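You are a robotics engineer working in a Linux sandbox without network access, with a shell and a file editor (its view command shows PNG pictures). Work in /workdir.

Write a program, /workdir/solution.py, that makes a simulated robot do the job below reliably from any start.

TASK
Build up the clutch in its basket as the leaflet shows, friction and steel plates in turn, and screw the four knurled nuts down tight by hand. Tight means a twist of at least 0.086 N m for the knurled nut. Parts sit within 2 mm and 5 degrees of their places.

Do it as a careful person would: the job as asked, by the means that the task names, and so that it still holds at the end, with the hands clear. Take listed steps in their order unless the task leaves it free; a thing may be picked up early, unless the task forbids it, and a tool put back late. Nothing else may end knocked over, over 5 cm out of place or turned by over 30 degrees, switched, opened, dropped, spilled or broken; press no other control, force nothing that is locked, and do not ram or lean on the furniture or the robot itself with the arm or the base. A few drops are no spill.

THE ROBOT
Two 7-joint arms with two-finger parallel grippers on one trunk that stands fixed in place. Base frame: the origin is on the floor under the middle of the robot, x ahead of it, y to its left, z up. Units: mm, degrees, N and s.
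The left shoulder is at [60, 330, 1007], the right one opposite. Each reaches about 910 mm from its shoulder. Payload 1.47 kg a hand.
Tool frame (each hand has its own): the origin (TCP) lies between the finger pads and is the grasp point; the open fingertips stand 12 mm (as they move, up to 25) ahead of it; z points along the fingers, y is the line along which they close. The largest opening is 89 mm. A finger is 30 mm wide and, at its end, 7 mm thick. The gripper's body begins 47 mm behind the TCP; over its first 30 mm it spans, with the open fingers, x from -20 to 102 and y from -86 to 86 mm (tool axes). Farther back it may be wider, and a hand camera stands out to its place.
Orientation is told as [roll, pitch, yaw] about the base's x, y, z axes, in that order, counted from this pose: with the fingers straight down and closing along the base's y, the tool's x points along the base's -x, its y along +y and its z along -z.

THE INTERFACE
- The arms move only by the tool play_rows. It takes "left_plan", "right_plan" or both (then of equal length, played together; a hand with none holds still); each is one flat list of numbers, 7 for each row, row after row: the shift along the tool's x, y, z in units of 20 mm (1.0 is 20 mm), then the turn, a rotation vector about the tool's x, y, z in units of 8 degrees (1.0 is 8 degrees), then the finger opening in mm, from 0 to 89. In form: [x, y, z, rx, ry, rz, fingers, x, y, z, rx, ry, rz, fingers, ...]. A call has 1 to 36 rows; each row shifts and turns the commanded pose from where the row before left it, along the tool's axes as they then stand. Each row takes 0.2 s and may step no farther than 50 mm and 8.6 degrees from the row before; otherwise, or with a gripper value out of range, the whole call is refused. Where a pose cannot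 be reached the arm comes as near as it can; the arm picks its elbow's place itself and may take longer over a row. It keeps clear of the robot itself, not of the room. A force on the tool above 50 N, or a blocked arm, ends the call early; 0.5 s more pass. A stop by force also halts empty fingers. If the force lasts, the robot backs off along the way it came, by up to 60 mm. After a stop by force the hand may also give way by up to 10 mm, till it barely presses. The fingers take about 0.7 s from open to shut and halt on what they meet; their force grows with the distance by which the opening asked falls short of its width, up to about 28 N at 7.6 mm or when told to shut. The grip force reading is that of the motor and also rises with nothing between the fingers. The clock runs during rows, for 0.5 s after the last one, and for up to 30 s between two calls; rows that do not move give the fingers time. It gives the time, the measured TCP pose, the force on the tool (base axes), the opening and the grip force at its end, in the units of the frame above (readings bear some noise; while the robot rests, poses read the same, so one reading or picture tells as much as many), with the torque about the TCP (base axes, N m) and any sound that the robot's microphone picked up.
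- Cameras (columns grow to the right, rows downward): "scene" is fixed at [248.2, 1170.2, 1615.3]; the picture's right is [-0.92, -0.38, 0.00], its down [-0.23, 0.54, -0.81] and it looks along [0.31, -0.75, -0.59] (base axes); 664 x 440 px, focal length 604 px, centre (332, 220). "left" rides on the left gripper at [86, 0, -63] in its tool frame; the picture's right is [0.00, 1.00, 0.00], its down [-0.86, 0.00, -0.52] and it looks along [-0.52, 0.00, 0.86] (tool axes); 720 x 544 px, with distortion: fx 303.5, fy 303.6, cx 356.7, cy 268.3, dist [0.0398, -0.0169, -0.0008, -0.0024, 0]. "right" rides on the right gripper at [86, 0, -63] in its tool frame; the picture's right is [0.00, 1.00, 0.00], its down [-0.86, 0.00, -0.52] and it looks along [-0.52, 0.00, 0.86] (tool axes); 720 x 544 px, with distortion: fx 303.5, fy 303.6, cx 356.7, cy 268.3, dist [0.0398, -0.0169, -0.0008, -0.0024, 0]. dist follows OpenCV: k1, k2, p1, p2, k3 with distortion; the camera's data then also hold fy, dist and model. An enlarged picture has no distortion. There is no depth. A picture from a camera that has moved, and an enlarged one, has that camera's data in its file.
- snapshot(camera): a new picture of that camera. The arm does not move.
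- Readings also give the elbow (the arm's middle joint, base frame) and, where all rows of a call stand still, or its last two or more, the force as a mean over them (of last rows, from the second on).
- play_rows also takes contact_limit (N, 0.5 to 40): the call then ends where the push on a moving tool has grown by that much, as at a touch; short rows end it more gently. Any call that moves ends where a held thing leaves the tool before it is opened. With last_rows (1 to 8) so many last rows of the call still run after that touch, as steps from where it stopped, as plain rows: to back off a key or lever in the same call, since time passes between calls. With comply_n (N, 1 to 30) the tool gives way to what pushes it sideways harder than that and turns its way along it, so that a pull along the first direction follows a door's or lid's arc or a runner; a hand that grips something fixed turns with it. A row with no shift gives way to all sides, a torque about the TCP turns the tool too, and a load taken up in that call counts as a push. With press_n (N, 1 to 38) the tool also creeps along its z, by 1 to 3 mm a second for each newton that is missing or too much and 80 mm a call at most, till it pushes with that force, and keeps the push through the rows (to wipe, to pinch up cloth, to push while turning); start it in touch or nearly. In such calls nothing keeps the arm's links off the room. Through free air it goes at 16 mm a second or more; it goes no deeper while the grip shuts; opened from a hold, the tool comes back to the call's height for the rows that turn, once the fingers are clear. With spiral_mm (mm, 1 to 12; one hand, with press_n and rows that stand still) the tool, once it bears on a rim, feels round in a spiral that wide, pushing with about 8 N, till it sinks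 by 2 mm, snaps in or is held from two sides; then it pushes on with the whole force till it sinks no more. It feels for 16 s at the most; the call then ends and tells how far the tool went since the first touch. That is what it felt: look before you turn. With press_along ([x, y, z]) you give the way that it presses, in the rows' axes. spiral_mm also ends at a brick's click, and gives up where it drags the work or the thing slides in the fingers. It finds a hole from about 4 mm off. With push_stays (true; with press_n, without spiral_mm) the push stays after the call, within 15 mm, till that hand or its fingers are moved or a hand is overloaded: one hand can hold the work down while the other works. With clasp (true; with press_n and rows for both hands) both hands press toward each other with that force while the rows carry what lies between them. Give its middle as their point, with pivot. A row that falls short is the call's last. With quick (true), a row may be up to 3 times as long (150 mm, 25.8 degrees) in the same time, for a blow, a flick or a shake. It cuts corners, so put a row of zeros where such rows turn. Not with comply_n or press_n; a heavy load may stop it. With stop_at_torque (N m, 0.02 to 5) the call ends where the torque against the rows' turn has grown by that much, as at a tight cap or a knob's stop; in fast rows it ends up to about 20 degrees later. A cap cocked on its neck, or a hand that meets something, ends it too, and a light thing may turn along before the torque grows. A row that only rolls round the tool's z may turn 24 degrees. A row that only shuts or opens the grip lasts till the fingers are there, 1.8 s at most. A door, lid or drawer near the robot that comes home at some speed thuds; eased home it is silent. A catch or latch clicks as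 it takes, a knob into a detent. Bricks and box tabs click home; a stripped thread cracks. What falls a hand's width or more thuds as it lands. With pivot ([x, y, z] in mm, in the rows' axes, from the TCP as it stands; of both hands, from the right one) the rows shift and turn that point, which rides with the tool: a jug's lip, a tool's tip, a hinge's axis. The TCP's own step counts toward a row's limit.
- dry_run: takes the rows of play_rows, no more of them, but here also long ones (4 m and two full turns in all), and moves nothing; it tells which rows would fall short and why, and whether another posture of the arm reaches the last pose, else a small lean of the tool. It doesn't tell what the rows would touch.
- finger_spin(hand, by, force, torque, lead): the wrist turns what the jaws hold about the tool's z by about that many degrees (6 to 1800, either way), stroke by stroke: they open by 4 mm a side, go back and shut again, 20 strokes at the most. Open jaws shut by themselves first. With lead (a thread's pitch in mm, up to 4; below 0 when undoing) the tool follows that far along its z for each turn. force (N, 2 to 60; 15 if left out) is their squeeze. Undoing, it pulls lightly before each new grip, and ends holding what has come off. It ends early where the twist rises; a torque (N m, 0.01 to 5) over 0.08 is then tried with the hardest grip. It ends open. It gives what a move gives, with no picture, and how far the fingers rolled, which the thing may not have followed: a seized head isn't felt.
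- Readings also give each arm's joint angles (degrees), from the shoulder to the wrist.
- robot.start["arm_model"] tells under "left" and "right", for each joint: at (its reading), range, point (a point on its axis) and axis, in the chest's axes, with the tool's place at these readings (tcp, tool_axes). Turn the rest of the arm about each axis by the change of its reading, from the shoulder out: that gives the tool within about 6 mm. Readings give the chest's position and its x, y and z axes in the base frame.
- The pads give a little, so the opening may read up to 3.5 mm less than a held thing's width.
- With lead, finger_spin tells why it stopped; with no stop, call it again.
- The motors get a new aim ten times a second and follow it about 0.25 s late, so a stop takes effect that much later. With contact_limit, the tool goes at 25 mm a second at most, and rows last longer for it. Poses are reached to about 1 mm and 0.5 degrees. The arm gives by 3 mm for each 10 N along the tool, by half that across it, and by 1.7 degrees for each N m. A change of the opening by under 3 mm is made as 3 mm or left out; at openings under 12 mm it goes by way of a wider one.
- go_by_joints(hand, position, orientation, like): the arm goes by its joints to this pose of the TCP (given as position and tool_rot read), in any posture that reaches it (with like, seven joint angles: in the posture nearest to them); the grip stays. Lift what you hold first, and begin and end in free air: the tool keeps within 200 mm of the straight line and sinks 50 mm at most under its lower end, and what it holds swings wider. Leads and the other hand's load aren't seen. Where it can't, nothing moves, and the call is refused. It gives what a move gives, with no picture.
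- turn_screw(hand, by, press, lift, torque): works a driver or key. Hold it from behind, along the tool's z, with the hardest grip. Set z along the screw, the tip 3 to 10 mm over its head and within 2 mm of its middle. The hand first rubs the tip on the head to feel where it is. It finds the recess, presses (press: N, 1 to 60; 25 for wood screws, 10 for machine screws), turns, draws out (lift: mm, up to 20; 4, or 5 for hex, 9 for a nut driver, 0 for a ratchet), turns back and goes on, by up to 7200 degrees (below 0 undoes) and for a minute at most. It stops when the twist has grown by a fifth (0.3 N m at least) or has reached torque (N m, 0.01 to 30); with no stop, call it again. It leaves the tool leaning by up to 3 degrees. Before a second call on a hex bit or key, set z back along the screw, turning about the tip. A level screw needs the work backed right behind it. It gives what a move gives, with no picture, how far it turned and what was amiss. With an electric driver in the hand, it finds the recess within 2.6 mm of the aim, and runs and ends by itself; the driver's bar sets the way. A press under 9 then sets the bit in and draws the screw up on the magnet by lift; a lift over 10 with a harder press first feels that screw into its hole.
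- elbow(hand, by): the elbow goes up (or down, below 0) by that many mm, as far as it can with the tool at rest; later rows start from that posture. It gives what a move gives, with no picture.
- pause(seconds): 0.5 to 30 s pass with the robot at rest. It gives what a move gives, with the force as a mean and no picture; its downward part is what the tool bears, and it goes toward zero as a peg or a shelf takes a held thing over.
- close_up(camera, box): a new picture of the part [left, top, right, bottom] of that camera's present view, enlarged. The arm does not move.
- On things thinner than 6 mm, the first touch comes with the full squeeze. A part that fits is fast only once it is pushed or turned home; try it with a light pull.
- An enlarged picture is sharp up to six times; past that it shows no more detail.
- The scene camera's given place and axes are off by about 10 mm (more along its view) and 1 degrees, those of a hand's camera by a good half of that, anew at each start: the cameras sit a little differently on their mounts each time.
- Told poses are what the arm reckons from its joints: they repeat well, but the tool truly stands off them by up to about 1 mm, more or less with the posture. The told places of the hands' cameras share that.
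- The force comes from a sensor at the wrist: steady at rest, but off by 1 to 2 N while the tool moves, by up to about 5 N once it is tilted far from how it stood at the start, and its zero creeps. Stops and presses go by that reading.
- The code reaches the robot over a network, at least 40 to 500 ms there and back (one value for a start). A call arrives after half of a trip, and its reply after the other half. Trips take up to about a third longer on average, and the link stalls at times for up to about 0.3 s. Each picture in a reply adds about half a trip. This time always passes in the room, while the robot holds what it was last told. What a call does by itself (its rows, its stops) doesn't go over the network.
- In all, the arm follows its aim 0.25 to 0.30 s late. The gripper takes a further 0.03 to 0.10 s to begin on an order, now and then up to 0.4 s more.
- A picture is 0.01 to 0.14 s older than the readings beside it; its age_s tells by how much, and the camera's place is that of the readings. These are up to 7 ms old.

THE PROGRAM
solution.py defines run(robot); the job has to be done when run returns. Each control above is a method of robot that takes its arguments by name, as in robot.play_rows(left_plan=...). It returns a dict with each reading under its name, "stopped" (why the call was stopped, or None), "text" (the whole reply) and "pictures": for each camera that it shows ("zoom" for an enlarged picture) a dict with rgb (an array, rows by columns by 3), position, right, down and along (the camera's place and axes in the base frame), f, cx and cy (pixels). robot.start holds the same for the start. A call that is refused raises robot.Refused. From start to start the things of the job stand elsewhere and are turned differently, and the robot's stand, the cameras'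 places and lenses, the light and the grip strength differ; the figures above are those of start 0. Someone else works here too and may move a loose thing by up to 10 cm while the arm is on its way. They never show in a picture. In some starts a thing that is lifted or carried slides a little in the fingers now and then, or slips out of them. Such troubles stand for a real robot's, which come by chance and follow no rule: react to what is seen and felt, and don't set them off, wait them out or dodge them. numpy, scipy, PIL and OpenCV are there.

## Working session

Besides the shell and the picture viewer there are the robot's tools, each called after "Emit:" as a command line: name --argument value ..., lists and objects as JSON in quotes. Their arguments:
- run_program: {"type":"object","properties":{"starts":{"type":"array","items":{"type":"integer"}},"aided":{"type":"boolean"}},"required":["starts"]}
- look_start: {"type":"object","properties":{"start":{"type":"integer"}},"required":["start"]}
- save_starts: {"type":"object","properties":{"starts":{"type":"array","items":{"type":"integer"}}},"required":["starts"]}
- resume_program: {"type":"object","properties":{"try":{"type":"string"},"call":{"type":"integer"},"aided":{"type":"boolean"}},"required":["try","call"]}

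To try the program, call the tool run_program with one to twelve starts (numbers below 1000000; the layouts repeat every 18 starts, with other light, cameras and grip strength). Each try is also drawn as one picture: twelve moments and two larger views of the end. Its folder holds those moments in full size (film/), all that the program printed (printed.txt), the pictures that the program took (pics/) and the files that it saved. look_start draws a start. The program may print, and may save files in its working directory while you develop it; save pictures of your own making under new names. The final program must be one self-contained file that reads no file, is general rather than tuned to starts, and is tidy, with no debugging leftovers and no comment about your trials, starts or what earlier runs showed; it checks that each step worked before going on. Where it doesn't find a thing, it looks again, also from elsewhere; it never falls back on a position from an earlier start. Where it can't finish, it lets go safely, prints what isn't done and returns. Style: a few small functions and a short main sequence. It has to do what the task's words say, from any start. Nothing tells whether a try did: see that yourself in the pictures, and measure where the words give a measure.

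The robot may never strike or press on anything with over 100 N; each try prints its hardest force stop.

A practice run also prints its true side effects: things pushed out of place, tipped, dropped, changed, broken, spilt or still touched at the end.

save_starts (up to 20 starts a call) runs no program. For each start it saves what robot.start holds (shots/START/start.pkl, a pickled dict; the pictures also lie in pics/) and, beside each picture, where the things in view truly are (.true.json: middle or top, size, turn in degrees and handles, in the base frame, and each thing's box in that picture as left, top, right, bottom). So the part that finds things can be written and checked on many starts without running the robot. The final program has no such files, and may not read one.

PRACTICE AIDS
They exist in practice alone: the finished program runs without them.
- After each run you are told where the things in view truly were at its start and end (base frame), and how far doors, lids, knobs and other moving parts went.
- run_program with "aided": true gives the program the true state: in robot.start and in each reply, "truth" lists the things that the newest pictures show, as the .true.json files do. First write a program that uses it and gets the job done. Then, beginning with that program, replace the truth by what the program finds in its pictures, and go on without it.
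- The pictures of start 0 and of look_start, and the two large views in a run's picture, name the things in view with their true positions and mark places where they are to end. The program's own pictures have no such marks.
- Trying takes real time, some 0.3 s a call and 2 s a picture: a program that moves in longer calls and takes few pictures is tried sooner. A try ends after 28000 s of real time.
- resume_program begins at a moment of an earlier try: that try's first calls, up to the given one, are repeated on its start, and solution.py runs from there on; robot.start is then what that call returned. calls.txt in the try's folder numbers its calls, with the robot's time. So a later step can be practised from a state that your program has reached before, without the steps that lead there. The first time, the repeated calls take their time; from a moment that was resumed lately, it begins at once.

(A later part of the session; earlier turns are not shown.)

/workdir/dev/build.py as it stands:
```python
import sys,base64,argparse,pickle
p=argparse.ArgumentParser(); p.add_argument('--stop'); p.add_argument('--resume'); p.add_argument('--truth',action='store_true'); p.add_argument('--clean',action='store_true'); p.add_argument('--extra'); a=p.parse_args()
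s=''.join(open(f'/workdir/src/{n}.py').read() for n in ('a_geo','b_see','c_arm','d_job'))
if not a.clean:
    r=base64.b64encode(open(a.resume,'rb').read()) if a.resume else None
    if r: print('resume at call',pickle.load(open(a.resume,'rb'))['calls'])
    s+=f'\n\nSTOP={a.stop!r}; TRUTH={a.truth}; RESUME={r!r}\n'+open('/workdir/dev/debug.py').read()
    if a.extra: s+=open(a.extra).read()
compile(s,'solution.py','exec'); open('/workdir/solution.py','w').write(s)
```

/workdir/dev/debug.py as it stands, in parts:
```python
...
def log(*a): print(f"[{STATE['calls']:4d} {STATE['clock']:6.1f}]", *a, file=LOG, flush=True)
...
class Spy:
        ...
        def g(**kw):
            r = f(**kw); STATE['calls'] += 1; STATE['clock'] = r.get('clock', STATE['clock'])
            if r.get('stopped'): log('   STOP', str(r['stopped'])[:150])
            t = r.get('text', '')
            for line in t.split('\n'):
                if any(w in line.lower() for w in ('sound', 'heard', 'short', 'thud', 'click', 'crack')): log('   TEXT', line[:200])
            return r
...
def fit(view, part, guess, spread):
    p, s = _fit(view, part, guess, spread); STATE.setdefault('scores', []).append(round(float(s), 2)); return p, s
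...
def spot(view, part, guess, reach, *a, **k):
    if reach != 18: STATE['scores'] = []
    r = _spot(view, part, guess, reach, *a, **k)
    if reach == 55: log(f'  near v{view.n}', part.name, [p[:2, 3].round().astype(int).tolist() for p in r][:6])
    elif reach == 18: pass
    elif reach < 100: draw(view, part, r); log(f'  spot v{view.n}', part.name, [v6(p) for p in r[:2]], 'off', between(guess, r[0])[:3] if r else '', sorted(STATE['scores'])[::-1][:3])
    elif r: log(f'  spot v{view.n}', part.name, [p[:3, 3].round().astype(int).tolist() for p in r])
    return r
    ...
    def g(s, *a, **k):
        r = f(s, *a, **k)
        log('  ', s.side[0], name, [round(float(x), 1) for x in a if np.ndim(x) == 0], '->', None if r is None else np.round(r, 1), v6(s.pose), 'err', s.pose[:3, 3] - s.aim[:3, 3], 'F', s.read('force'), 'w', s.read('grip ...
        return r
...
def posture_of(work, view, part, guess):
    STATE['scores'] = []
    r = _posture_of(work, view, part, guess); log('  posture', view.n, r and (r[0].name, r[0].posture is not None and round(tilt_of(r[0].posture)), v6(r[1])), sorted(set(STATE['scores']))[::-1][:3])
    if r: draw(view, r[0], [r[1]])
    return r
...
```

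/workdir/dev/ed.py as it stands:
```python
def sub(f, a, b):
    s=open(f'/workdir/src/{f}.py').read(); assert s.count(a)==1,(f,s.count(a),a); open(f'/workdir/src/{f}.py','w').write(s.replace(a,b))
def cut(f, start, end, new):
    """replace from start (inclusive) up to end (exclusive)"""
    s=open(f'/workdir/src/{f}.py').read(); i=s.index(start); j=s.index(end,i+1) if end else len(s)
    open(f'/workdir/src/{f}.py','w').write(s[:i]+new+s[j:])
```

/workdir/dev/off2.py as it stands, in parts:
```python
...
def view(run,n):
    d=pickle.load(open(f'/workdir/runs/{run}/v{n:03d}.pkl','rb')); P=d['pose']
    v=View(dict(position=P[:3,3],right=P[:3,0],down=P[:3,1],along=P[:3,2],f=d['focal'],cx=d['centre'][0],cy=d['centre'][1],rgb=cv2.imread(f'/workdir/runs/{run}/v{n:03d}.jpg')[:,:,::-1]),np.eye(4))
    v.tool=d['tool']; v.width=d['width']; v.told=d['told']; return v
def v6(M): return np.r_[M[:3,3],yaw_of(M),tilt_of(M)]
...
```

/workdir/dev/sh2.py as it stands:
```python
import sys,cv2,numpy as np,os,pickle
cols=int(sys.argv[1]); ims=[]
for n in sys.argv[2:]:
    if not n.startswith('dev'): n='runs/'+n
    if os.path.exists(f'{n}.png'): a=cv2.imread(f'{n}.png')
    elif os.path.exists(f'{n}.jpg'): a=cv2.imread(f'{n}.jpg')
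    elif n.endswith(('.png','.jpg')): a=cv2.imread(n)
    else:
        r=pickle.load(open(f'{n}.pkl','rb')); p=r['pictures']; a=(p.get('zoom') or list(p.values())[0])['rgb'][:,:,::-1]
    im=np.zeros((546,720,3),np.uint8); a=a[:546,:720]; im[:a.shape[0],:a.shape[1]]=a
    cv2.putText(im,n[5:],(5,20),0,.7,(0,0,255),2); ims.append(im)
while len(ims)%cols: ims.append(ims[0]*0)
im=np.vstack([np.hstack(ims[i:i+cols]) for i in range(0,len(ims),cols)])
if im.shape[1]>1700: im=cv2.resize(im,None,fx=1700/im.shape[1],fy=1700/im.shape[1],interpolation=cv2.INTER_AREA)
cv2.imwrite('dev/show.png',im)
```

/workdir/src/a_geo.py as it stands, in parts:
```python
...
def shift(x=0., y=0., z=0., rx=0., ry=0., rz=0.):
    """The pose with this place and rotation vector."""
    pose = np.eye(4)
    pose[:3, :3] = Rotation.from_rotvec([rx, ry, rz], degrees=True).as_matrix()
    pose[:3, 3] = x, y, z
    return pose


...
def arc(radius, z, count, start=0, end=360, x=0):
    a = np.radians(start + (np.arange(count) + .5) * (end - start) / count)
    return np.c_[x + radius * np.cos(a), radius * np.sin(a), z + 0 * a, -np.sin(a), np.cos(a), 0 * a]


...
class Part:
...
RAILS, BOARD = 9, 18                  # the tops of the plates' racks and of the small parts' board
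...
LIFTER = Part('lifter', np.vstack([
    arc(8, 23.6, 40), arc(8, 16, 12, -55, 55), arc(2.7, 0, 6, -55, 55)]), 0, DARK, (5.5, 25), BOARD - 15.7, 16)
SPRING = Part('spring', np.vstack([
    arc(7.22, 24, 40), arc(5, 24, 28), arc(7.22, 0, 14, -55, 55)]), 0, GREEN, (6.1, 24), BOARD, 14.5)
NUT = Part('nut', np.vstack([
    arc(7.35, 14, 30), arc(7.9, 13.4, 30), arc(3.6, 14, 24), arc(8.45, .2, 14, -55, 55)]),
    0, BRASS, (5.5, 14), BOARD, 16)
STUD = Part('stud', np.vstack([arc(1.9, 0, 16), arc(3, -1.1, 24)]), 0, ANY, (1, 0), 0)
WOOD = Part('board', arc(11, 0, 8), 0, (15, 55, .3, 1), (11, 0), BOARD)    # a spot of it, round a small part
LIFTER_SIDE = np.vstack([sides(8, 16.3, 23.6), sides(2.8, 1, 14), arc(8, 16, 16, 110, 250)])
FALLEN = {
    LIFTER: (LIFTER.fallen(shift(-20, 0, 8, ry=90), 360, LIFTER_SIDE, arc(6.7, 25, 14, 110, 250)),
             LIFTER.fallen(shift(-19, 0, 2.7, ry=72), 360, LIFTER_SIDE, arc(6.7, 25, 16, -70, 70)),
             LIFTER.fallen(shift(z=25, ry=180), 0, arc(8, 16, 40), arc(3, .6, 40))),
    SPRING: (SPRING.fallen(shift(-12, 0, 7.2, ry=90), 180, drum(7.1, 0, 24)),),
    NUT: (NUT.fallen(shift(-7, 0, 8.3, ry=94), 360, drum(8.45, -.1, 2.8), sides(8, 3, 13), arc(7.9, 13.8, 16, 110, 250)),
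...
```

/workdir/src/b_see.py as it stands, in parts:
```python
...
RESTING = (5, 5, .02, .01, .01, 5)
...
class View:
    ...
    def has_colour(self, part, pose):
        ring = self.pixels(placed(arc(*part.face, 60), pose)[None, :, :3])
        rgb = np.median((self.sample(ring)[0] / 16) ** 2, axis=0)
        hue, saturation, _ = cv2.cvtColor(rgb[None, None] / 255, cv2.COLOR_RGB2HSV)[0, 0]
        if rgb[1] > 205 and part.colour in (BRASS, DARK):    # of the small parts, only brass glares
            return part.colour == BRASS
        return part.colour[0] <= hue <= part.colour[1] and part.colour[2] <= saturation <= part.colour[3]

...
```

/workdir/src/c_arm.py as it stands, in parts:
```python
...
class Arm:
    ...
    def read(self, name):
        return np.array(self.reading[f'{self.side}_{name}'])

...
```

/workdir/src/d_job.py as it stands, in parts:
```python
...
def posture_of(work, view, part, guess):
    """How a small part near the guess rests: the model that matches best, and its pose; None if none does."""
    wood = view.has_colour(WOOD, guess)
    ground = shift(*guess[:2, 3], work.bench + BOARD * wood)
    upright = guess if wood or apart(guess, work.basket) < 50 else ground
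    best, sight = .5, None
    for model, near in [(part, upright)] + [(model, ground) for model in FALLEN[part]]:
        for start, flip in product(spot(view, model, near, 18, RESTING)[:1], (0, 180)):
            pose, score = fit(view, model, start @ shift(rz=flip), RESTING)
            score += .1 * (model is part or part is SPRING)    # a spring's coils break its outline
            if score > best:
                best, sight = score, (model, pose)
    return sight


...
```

```bash
cd /workdir; python3 dev/sh2.py 3 034_start11/d060 034_start11/v065 034_start11/d034; grep -A30 '583.6\] *posture 65' runs/034_start11/log.txt | grep -v 'spot v' | cut -c1-200; grep -B14 'posture 60' runs/034_start11/log.txt | cut -c1-200
```

```text
[ 262  583.6]   posture 65 None [0.4, 0.34, 0.32]
[ 264  585.9]   posture 66 ('spring', False, array([632.92,  34.86, 757.43,   0.  ,   0.  ])) [0.68, 0.65, 0.62]
[ 265  585.9]   near v67 spring [[633, 35], [633, 35], [677, 34], [678, 74]]
[ 265  585.9]   near v67 nut [[589, 35], [590, 75]]
[ 267  592.2]    l lower [33.0] -> 0.2 [629.2  35.  799.6   0.    8.3] err [-0.43  0.03  0.24] F [-0.9  0.5 -0.1] w 22.4 0.0
[ 269  594.8]    l jaws [0.0] -> 14.7 [629.3  35.  796.6   0.1   7.8] err [-0.22  0.12 -0.01] F [-0.6  0.6  0.3] w 14.7 23.7
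[ 273  597.6]   in_hand v68 spring [633.34  35.11 851.71   0.     1.08] moved(tool) [ 0.08 -0.15 -0.69  0.98  0.  ] 0.69 w 14.7 truth [634.0, 35.0, 864.0] yaw -91.0 tilt 0
[ 276  604.2]    l lower [39.9, 4.0] -> -0.2 [675.2 114.1 796.6   0.1   7.8] err [ 0.38 -0.09 -0.2 ] F [-0.6  0.6 -0.1] w 14.7 24.7
[ 277  605.8]    l jaws [22.0] -> 22.0 [675.2 114.1 796.6   0.1   7.8] err [ 0.38 -0.09 -0.2 ] F [-0.5  0.5 -0.4] w 22.0 0.1
[ 280  609.9]   posture 69 ('nut', False, array([590.29, 115.24, 757.43,  -0.  ,   0.  ])) [0.84, 0.79, 0.74]
[ 281  609.9]   near v70 spring []
[ 281  609.9]   near v70 nut [[591, 115], [591, 115], [635, 115], [590, 75]]
[ 283  616.8]    l lower [37.9] -> 0.4 [585.1 115.1 792.2   0.1   0.1] err [-0.12 -0.16  0.4 ] F [-0.6  0.5 -0.2] w 24.8 0.1
[ 285  619.4]    l jaws [0.0] -> 16.1 [585.2  115.   789.4    0.1    0.14] err [-0.12 -0.27  0.6 ] F [-0.4  0.7 -0.1] w 16.1 23.3
[ 290  630.1]    STOP stopped in row 10 (left hand): the force on the tool changed by as much as was asked; the commanded pose now lies on the row's line, as far along as t
[ 290  630.1]    l lower [40.0, 2.0] -> 3.4 [588.3 250.3 763.2   0.2  68.3] err [ 0.8   0.15 -0.1 ] F [-0.7  1.1  1.2] w 16.1 23.6
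[ 291  631.8]    l jaws [24.0] -> 24.1 [588.3 250.3 763.2   0.2  68.3] err [ 0.8   0.15 -0.1 ] F [-0.7  1.   0.9] w 24.1 0.1
[ 292  633.2]    untwist from [ 55.4  64.1 -40.2 140.5  13.4 -69.8  42.3] [588.1 250.6 775.4   0.2  68.3]
[ 294  638.7]    untwist to [ 26.7  -3.4 -31.  115.   -1.8  67.7  -3.2] [519.4 370.6 999.    0.3   0.3]
[ 296  641.1]   posture 71 ('fallen nut', 94, array([ 606.12,  253.84,  739.43, -172.55,    0.  ])) [0.85, 0.83, 0.52]
[ 298  648.7]    l lower [61.9] -> 0.0 [615.5 254.7 769.9   7.4  10. ] err [-0.73  0.01  0.06] F [-0.2  0.3 -0.1] w 24.1 0.0
[ 300  651.4]    l jaws [0.0] -> 16.4 [616.6 255.2 767.4   7.4  10. ] err [0.31 0.01 0.32] F [-0.3  0.7 -0.1] w 16.4 23.9
[ 305  662.5]    l lower [40.0, 2.0] -> 0.0 [592.6 264.6 764.6 -39.   67.9] err [0.39 0.05 0.05] F [-0.2  0.8  0.6] w 16.8 23.5
[ 306  664.1]    l jaws [24.0] -> 23.4 [592.6 264.6 764.7 -39.   67.9] err [0.39 0.05 0.15] F [-0.1  0.8  0.8] w 23.4 0.0
[ 307  665.7]    untwist from [  -5.5   28.9   -2.   133.   125.2   57.2 -163.1] [592.5 264.7 776.6 -39.   67.9]
[ 309  671.5]    untwist to [ 13.1  -2.9 -17.9 114.8  -0.8  67.8  -4. ] [520.   370.9  998.7    0.4    0.14]
[ 312  673.9]   TOPPLED []
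[ 235  501.2]    untwist from [ 15.5  23.3 -10.9  99.4  16.1  60.4  71.8] [614.8 235.7 891.1  74.7   9.8]
[ 237  505.3]    untwist to [  7.3  -2.9 -12.2 114.9  -0.4  67.8  -4.6] [519.3  370.5  998.9    0.2    0.28]
[ 240  509.1]   spot v57 steel plate [[625, -202, 748], [655, -65, 747], [796, -95, 747]]
[ 240  509.1]   spot v57 pressure plate [[766, -232, 748]]
[ 240  509.1]   spot v57 spring [[678, 35, 757], [679, 75, 757], [634, 36, 757], [640, 25, 757], [681, 60, 757], [681, 23, 757]]
[ 240  509.1]   spot v57 nut [[591, 37, 757], [591, 76, 757]]
[ 240  509.1]   spot v57 lifter [[635, 76, 742], [739, 87, 742], [737, -311, 742], [636, -310, 742]]
[ 243  519.9]   spot v58 friction plate [[750, 515, 748], [607, 511, 748], [611, 371, 749], [754, 375, 748]]
[ 243  519.9]   spot v58 spring [[750, 278, 757]]
[ 245  529.0]   spot v59 basket [[785, 159, 776]]
[ 245  529.0]   spot v59 friction plate [[610, 371, 748], [753, 375, 748]]
[ 245  529.0]   spot v59 spring [[678, 34, 757], [679, 74, 757], [634, 34, 757], [751, 245, 757], [746, 237, 757], [683, 44, 757]]
[ 245  529.0]   spot v59 nut [[591, 75, 757], [635, 115, 757], [590, 34, 757], [591, 114, 757]]
[ 245  529.0]   spot v59 lifter [[634, 75, 742], [742, 222, 742], [742, 97, 742]]
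[ 247  537.0]   posture 60 ('spring', False, array([632.54,  34.33, 739.43,  -0.  ,   0.  ])) [0.43, 0.42, 0.34]
```

View /workdir/dev/show.png

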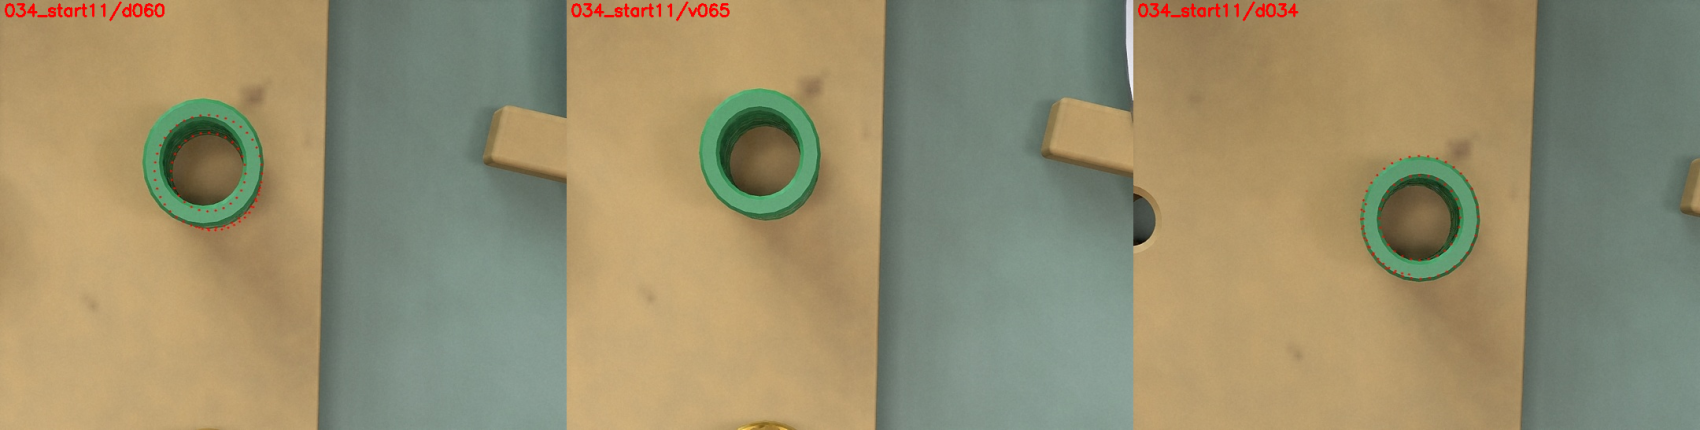

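```bash
cd /workdir; cat > dev/t9.py <<'E'
exec(open('/workdir/dev/off2.py').read())
import sys
P={'lifter':LIFTER,'spring':SPRING,'nut':NUT}
for f in sorted(sum([glob.glob(f'runs/{a}*/log.txt') for a in sys.argv[1:]],[])):
    run=f.split('/')[1]; s=open(f).read()
    bench=float(re.search(r'find_mount \[.*?\] \[ *\S+ +\S+ +(\S+)',s).group(1))-9
    for n,fal,name,t,x,y,z in re.findall(r"posture (\d+) \('(fallen )?(lifter|spring|nut)', (\w+), array\(\[ *(\S+) *, *(\S+) *, *(\S+) *,",s):
        part=P[name]; v=view(run,int(n)); g=shift(float(x)+3,float(y)-3,bench+part.rest if fal or name!='lifter' else float(z))
        grounds=[shift(*g[:2,3],bench+h) for h in (0,BOARD)]; sc=[]; t0=time.time()
        for m,near in [(part,g),(part,grounds[0]),*product(FALLEN[part],grounds)]:
            p=spot(v,m,near,18,RESTING)
            sc.append(max(int(100*fit(v,m,p[0]@shift(rz=f),RESTING)[1]) for f in (0,180)) if p else 0)
        print(run[4:],n,fal+name,t,int(float(z)-bench),sc,round(time.time()-t0,1),flush=True)
E
(python3 dev/t9.py 034_start0 034_start11 034_start8 > /tmp/a.txt &  python3 dev/t9.py 034_start3 034_start14 034_start5 > /tmp/b.txt; wait); cat /tmp/a.txt /tmp/b.txt | sort -k3,5 | awk '{$1=substr($1,6); print}'
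```

```text
8 32 fallen lifter 180 0 [40, 45, 0, 0, 0, 0, 88, 0] 2.4
8 34 fallen lifter 180 0 [45, 47, 0, 0, 0, 0, 78, 0] 2.5
0 31 fallen lifter 72 0 [0, 0, 0, 0, 65, 0, 0, 0] 2.6
0 33 fallen lifter 72 0 [0, 0, 0, 0, 68, 0, 0, 0] 2.7
11 31 fallen lifter 72 0 [0, 0, 0, 0, 69, 0, 0, 0] 2.5
11 33 fallen lifter 72 0 [0, 0, 40, 0, 84, 0, 0, 0] 2.6
11 40 fallen lifter 72 0 [0, 0, 0, 0, 77, 44, 0, 0] 2.4
11 42 fallen lifter 72 0 [0, 0, 45, 0, 82, 43, 0, 0] 2.4
14 31 fallen lifter 72 0 [0, 0, 0, 0, 74, 0, 0, 0] 2.5
14 33 fallen lifter 72 0 [0, 0, 0, 0, 64, 0, 0, 0] 2.6
3 31 fallen lifter 72 0 [0, 0, 0, 0, 77, 0, 0, 0] 2.5
3 33 fallen lifter 72 0 [0, 0, 38, 0, 76, 0, 0, 0] 2.4
8 27 fallen lifter 72 0 [0, 0, 0, 0, 74, 0, 0, 0] 2.5
8 36 fallen lifter 72 0 [0, 0, 56, 0, 77, 0, 0, 0] 2.5
8 38 fallen lifter 72 0 [0, 0, 39, 0, 75, 0, 0, 0] 2.4
5 31 fallen lifter 90 0 [0, 0, 75, 0, 46, 0, 0, 0] 2.5
5 33 fallen lifter 90 0 [0, 0, 72, 0, 0, 0, 0, 0] 2.5
0 59 fallen nut 180 0 [0, 0, 0, 0, 100, 0] 1.7
0 61 fallen nut 180 0 [0, 0, 0, 0, 100, 0] 1.7
11 76 fallen nut 180 0 [46, 0, 0, 0, 96, 0] 1.6
11 78 fallen nut 180 0 [46, 0, 0, 0, 100, 0] 1.6
3 57 fallen nut 180 0 [0, 0, 0, 0, 100, 0] 1.5
3 59 fallen nut 180 0 [50, 0, 0, 0, 100, 0] 1.5
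5 57 fallen nut 180 0 [40, 0, 0, 0, 97, 0] 1.6
5 59 fallen nut 180 0 [0, 0, 0, 0, 96, 0] 1.6
0 54 fallen nut 94 0 [0, 0, 92, 0, 0, 0] 1.7
0 63 fallen nut 94 0 [0, 0, 92, 46, 0, 0] 1.7
0 65 fallen nut 94 0 [0, 0, 84, 0, 0, 0] 1.7
11 71 fallen nut 94 0 [0, 0, 83, 0, 0, 0] 1.7
11 80 fallen nut 94 0 [0, 0, 89, 41, 0, 0] 1.6
11 82 fallen nut 94 0 [0, 0, 90, 0, 0, 0] 1.6
14 53 fallen nut 94 0 [0, 0, 88, 0, 0, 0] 1.6
3 52 fallen nut 94 0 [0, 0, 83, 0, 0, 0] 1.6
3 61 fallen nut 94 0 [0, 0, 86, 42, 0, 0] 1.6
3 63 fallen nut 94 0 [0, 0, 81, 0, 0, 0] 1.6
5 52 fallen nut 94 0 [0, 0, 79, 0, 0, 0] 1.6
5 60 fallen nut 94 0 [0, 0, 87, 0, 0, 0] 1.6
5 62 fallen nut 94 0 [0, 0, 83, 0, 0, 0] 1.6
8 62 fallen nut 94 0 [0, 0, 88, 0, 0, 0] 1.6
8 64 fallen nut 94 0 [0, 0, 86, 0, 0, 0] 1.5
0 46 fallen spring 90 0 [0, 0, 55, 0] 0.7
0 48 fallen spring 90 0 [0, 0, 65, 0] 0.7
11 54 fallen spring 90 0 [0, 0, 64, 0] 0.7
11 56 fallen spring 90 0 [0, 0, 61, 0] 0.7
14 44 fallen spring 90 0 [0, 0, 62, 0] 0.7
14 46 fallen spring 90 0 [0, 0, 60, 0] 0.7
3 44 fallen spring 90 0 [0, 0, 60, 0] 0.7
3 46 fallen spring 90 0 [0, 0, 65, 0] 0.7
5 44 fallen spring 90 0 [0, 0, 55, 0] 0.7
5 46 fallen spring 90 0 [38, 0, 42, 0] 0.7
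8 50 fallen spring 90 0 [0, 0, 63, 0] 0.7
8 52 fallen spring 90 0 [0, 0, 58, 0] 0.7
0 25 lifter False 2 [89, 89, 0, 0, 0, 0, 0, 0] 2.5
11 25 lifter False 2 [89, 58, 0, 0, 0, 0, 0, 0] 2.4
14 25 lifter False 2 [86, 68, 0, 0, 0, 0, 0, 0] 2.5
3 25 lifter False 2 [68, 65, 0, 0, 0, 0, 0, 0] 2.5
5 25 lifter False 2 [89, 81, 0, 0, 0, 0, 0, 0] 2.4
8 25 lifter False 2 [89, 68, 0, 0, 0, 0, 0, 0] 2.4
3 35 lifter False 25 [68, 68, 0, 0, 0, 0, 0, 0] 2.6
0 36 lifter False 26 [89, 63, 0, 0, 0, 0, 0, 0] 2.6
11 45 lifter False 26 [79, 53, 0, 0, 0, 0, 0, 0] 2.5
14 35 lifter False 26 [77, 79, 0, 0, 0, 0, 0, 0] 2.6
5 35 lifter False 26 [81, 77, 0, 0, 0, 0, 0, 0] 2.4
8 40 lifter False 26 [84, 89, 0, 0, 0, 0, 0, 0] 2.4
0 66 nut False 0 [0, 92, 0, 0, 40, 0] 1.6
11 83 nut False 0 [0, 79, 0, 0, 0, 0] 1.6
3 64 nut False 0 [0, 67, 0, 0, 0, 0] 1.6
5 63 nut False 0 [0, 76, 0, 0, 0, 0] 1.6
8 66 nut False 0 [0, 72, 0, 0, 0, 0] 1.5
0 52 nut False 18 [96, 0, 0, 0, 57, 42] 1.6
11 69 nut False 18 [87, 41, 0, 0, 49, 35] 1.7
14 51 nut False 18 [78, 36, 0, 0, 55, 0] 1.7
14 58 nut False 18 [83, 0, 0, 0, 51, 0] 1.7
3 50 nut False 18 [71, 48, 0, 0, 47, 0] 1.7
5 50 nut False 18 [79, 47, 0, 0, 42, 0] 1.7
8 56 nut False 18 [81, 37, 0, 0, 46, 40] 1.7
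0 49 spring False 0 [0, 54, 0, 0] 0.7
11 60 spring False 0 [63, 43, 0, 0] 0.7
14 48 spring False 0 [0, 65, 0, 0] 0.7
3 47 spring False 0 [0, 64, 0, 0] 0.7
5 47 spring False 0 [0, 60, 0, 0] 0.7
8 53 spring False 0 [0, 52, 0, 0] 0.7
0 34 spring False 18 [71, 39, 0, 0] 0.8
0 40 spring False 18 [69, 41, 0, 0] 0.8
11 34 spring False 18 [67, 54, 0, 0] 0.7
11 44 spring False 18 [64, 55, 0, 0] 0.7
11 48 spring False 18 [70, 50, 0, 0] 0.7
11 66 spring False 18 [67, 54, 0, 0] 0.7
14 34 spring False 18 [74, 0, 0, 0] 0.7
14 38 spring False 18 [70, 0, 0, 0] 0.7
3 34 spring False 18 [68, 39, 0, 0] 0.7
3 38 spring False 18 [54, 0, 0, 0] 0.7
5 34 spring False 18 [51, 41, 0, 0] 0.7
5 38 spring False 18 [68, 38, 0, 0] 0.7
8 39 spring False 18 [65, 50, 0, 0] 0.7
8 43 spring False 18 [62, 46, 0, 0] 0.7
```

```bash
cd /workdir; python3 - <<'E'
exec(open('/workdir/dev/ed.py').read())
cut('d_job','''    wood = view.has_colour(WOOD, guess)''','''            if score > best:''','''    on_bench, on_board = (shift(*guess[:2, 3], work.bench + height) for height in (0, BOARD))
    upright = [(part, guess)] + [(part, on_bench)] * (part is not LIFTER)
    best, sight = .5, None
    for model, near in upright + list(product(FALLEN[part], (on_bench, on_board))):
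        for start, flip in product(spot(view, model, near, 18, RESTING)[:1], (0, 180)):
            pose, score = fit(view, model, start @ shift(rz=flip), RESTING)
            score += .1 * (model is part or part is SPRING)    # a spring's coils break its outline
            score -= .1 * (view.has_colour(WOOD, pose) == (near[2, 3] < work.bench + 1))
''')
sub('a_geo',"WOOD = Part('board', arc(11, 0, 8), 0, (15, 55, .3, 1), (11, 0), BOARD)","WOOD = Part('board', arc(14, 0, 8), 0, (15, 55, .3, 1), (14, 0), BOARD)")
E
cat > dev/t9.py <<'E'
exec(open('/workdir/dev/off2.py').read())
import sys
class W: pass
P={'lifter':LIFTER,'spring':SPRING,'nut':NUT}; bad=0;tot=0
for f in sorted(sum([glob.glob(f'runs/{a}*/log.txt') for a in sys.argv[1:]],[])):
    run=f.split('/')[1]; s=open(f).read()
    bench=float(re.search(r'find_mount \[.*?\] \[ *\S+ +\S+ +(\S+)',s).group(1))-9; w=W(); w.bench=bench
    for n,fal,name,t,x,y,z in re.findall(r"posture (\d+) \('(fallen )?(lifter|spring|nut)', (\w+), array\(\[ *(\S+) *, *(\S+) *, *(\S+) *,",s):
        part=P[name]; v=view(run,int(n)); g=shift(float(x)+6,float(y)-8,bench+part.rest if fal or name!='lifter' else float(z))
        r=posture_of(w,v,part,g); tot+=1
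        if not r or r[0].name!=fal+name or norm(r[1][:3,3]-np.array([x,y,z],float))>1.5: print(run,n,fal+name,t,x,y,z,r and (r[0].name,v6(r[1])),flush=True)
print(tot)
E
(python3 dev/t9.py 034_start0 034_start11 034_start8 > /tmp/a.txt &  python3 dev/t9.py 034_start3 034_start14 034_start5 > /tmp/b.txt; wait); cat /tmp/a.txt /tmp/b.txt
```

```text
034_start11 60 spring False 632.54 34.33 739.43 ('spring', array([632.99,  34.39, 757.43,   0.  ,   0.  ]))
034_start8 27 fallen lifter 72 604.95 250.65 739.95 None
52
44
```

```bash
cd /workdir; cp -r src src_v5; python3 dev/build.py
```

```text
(no output)
```

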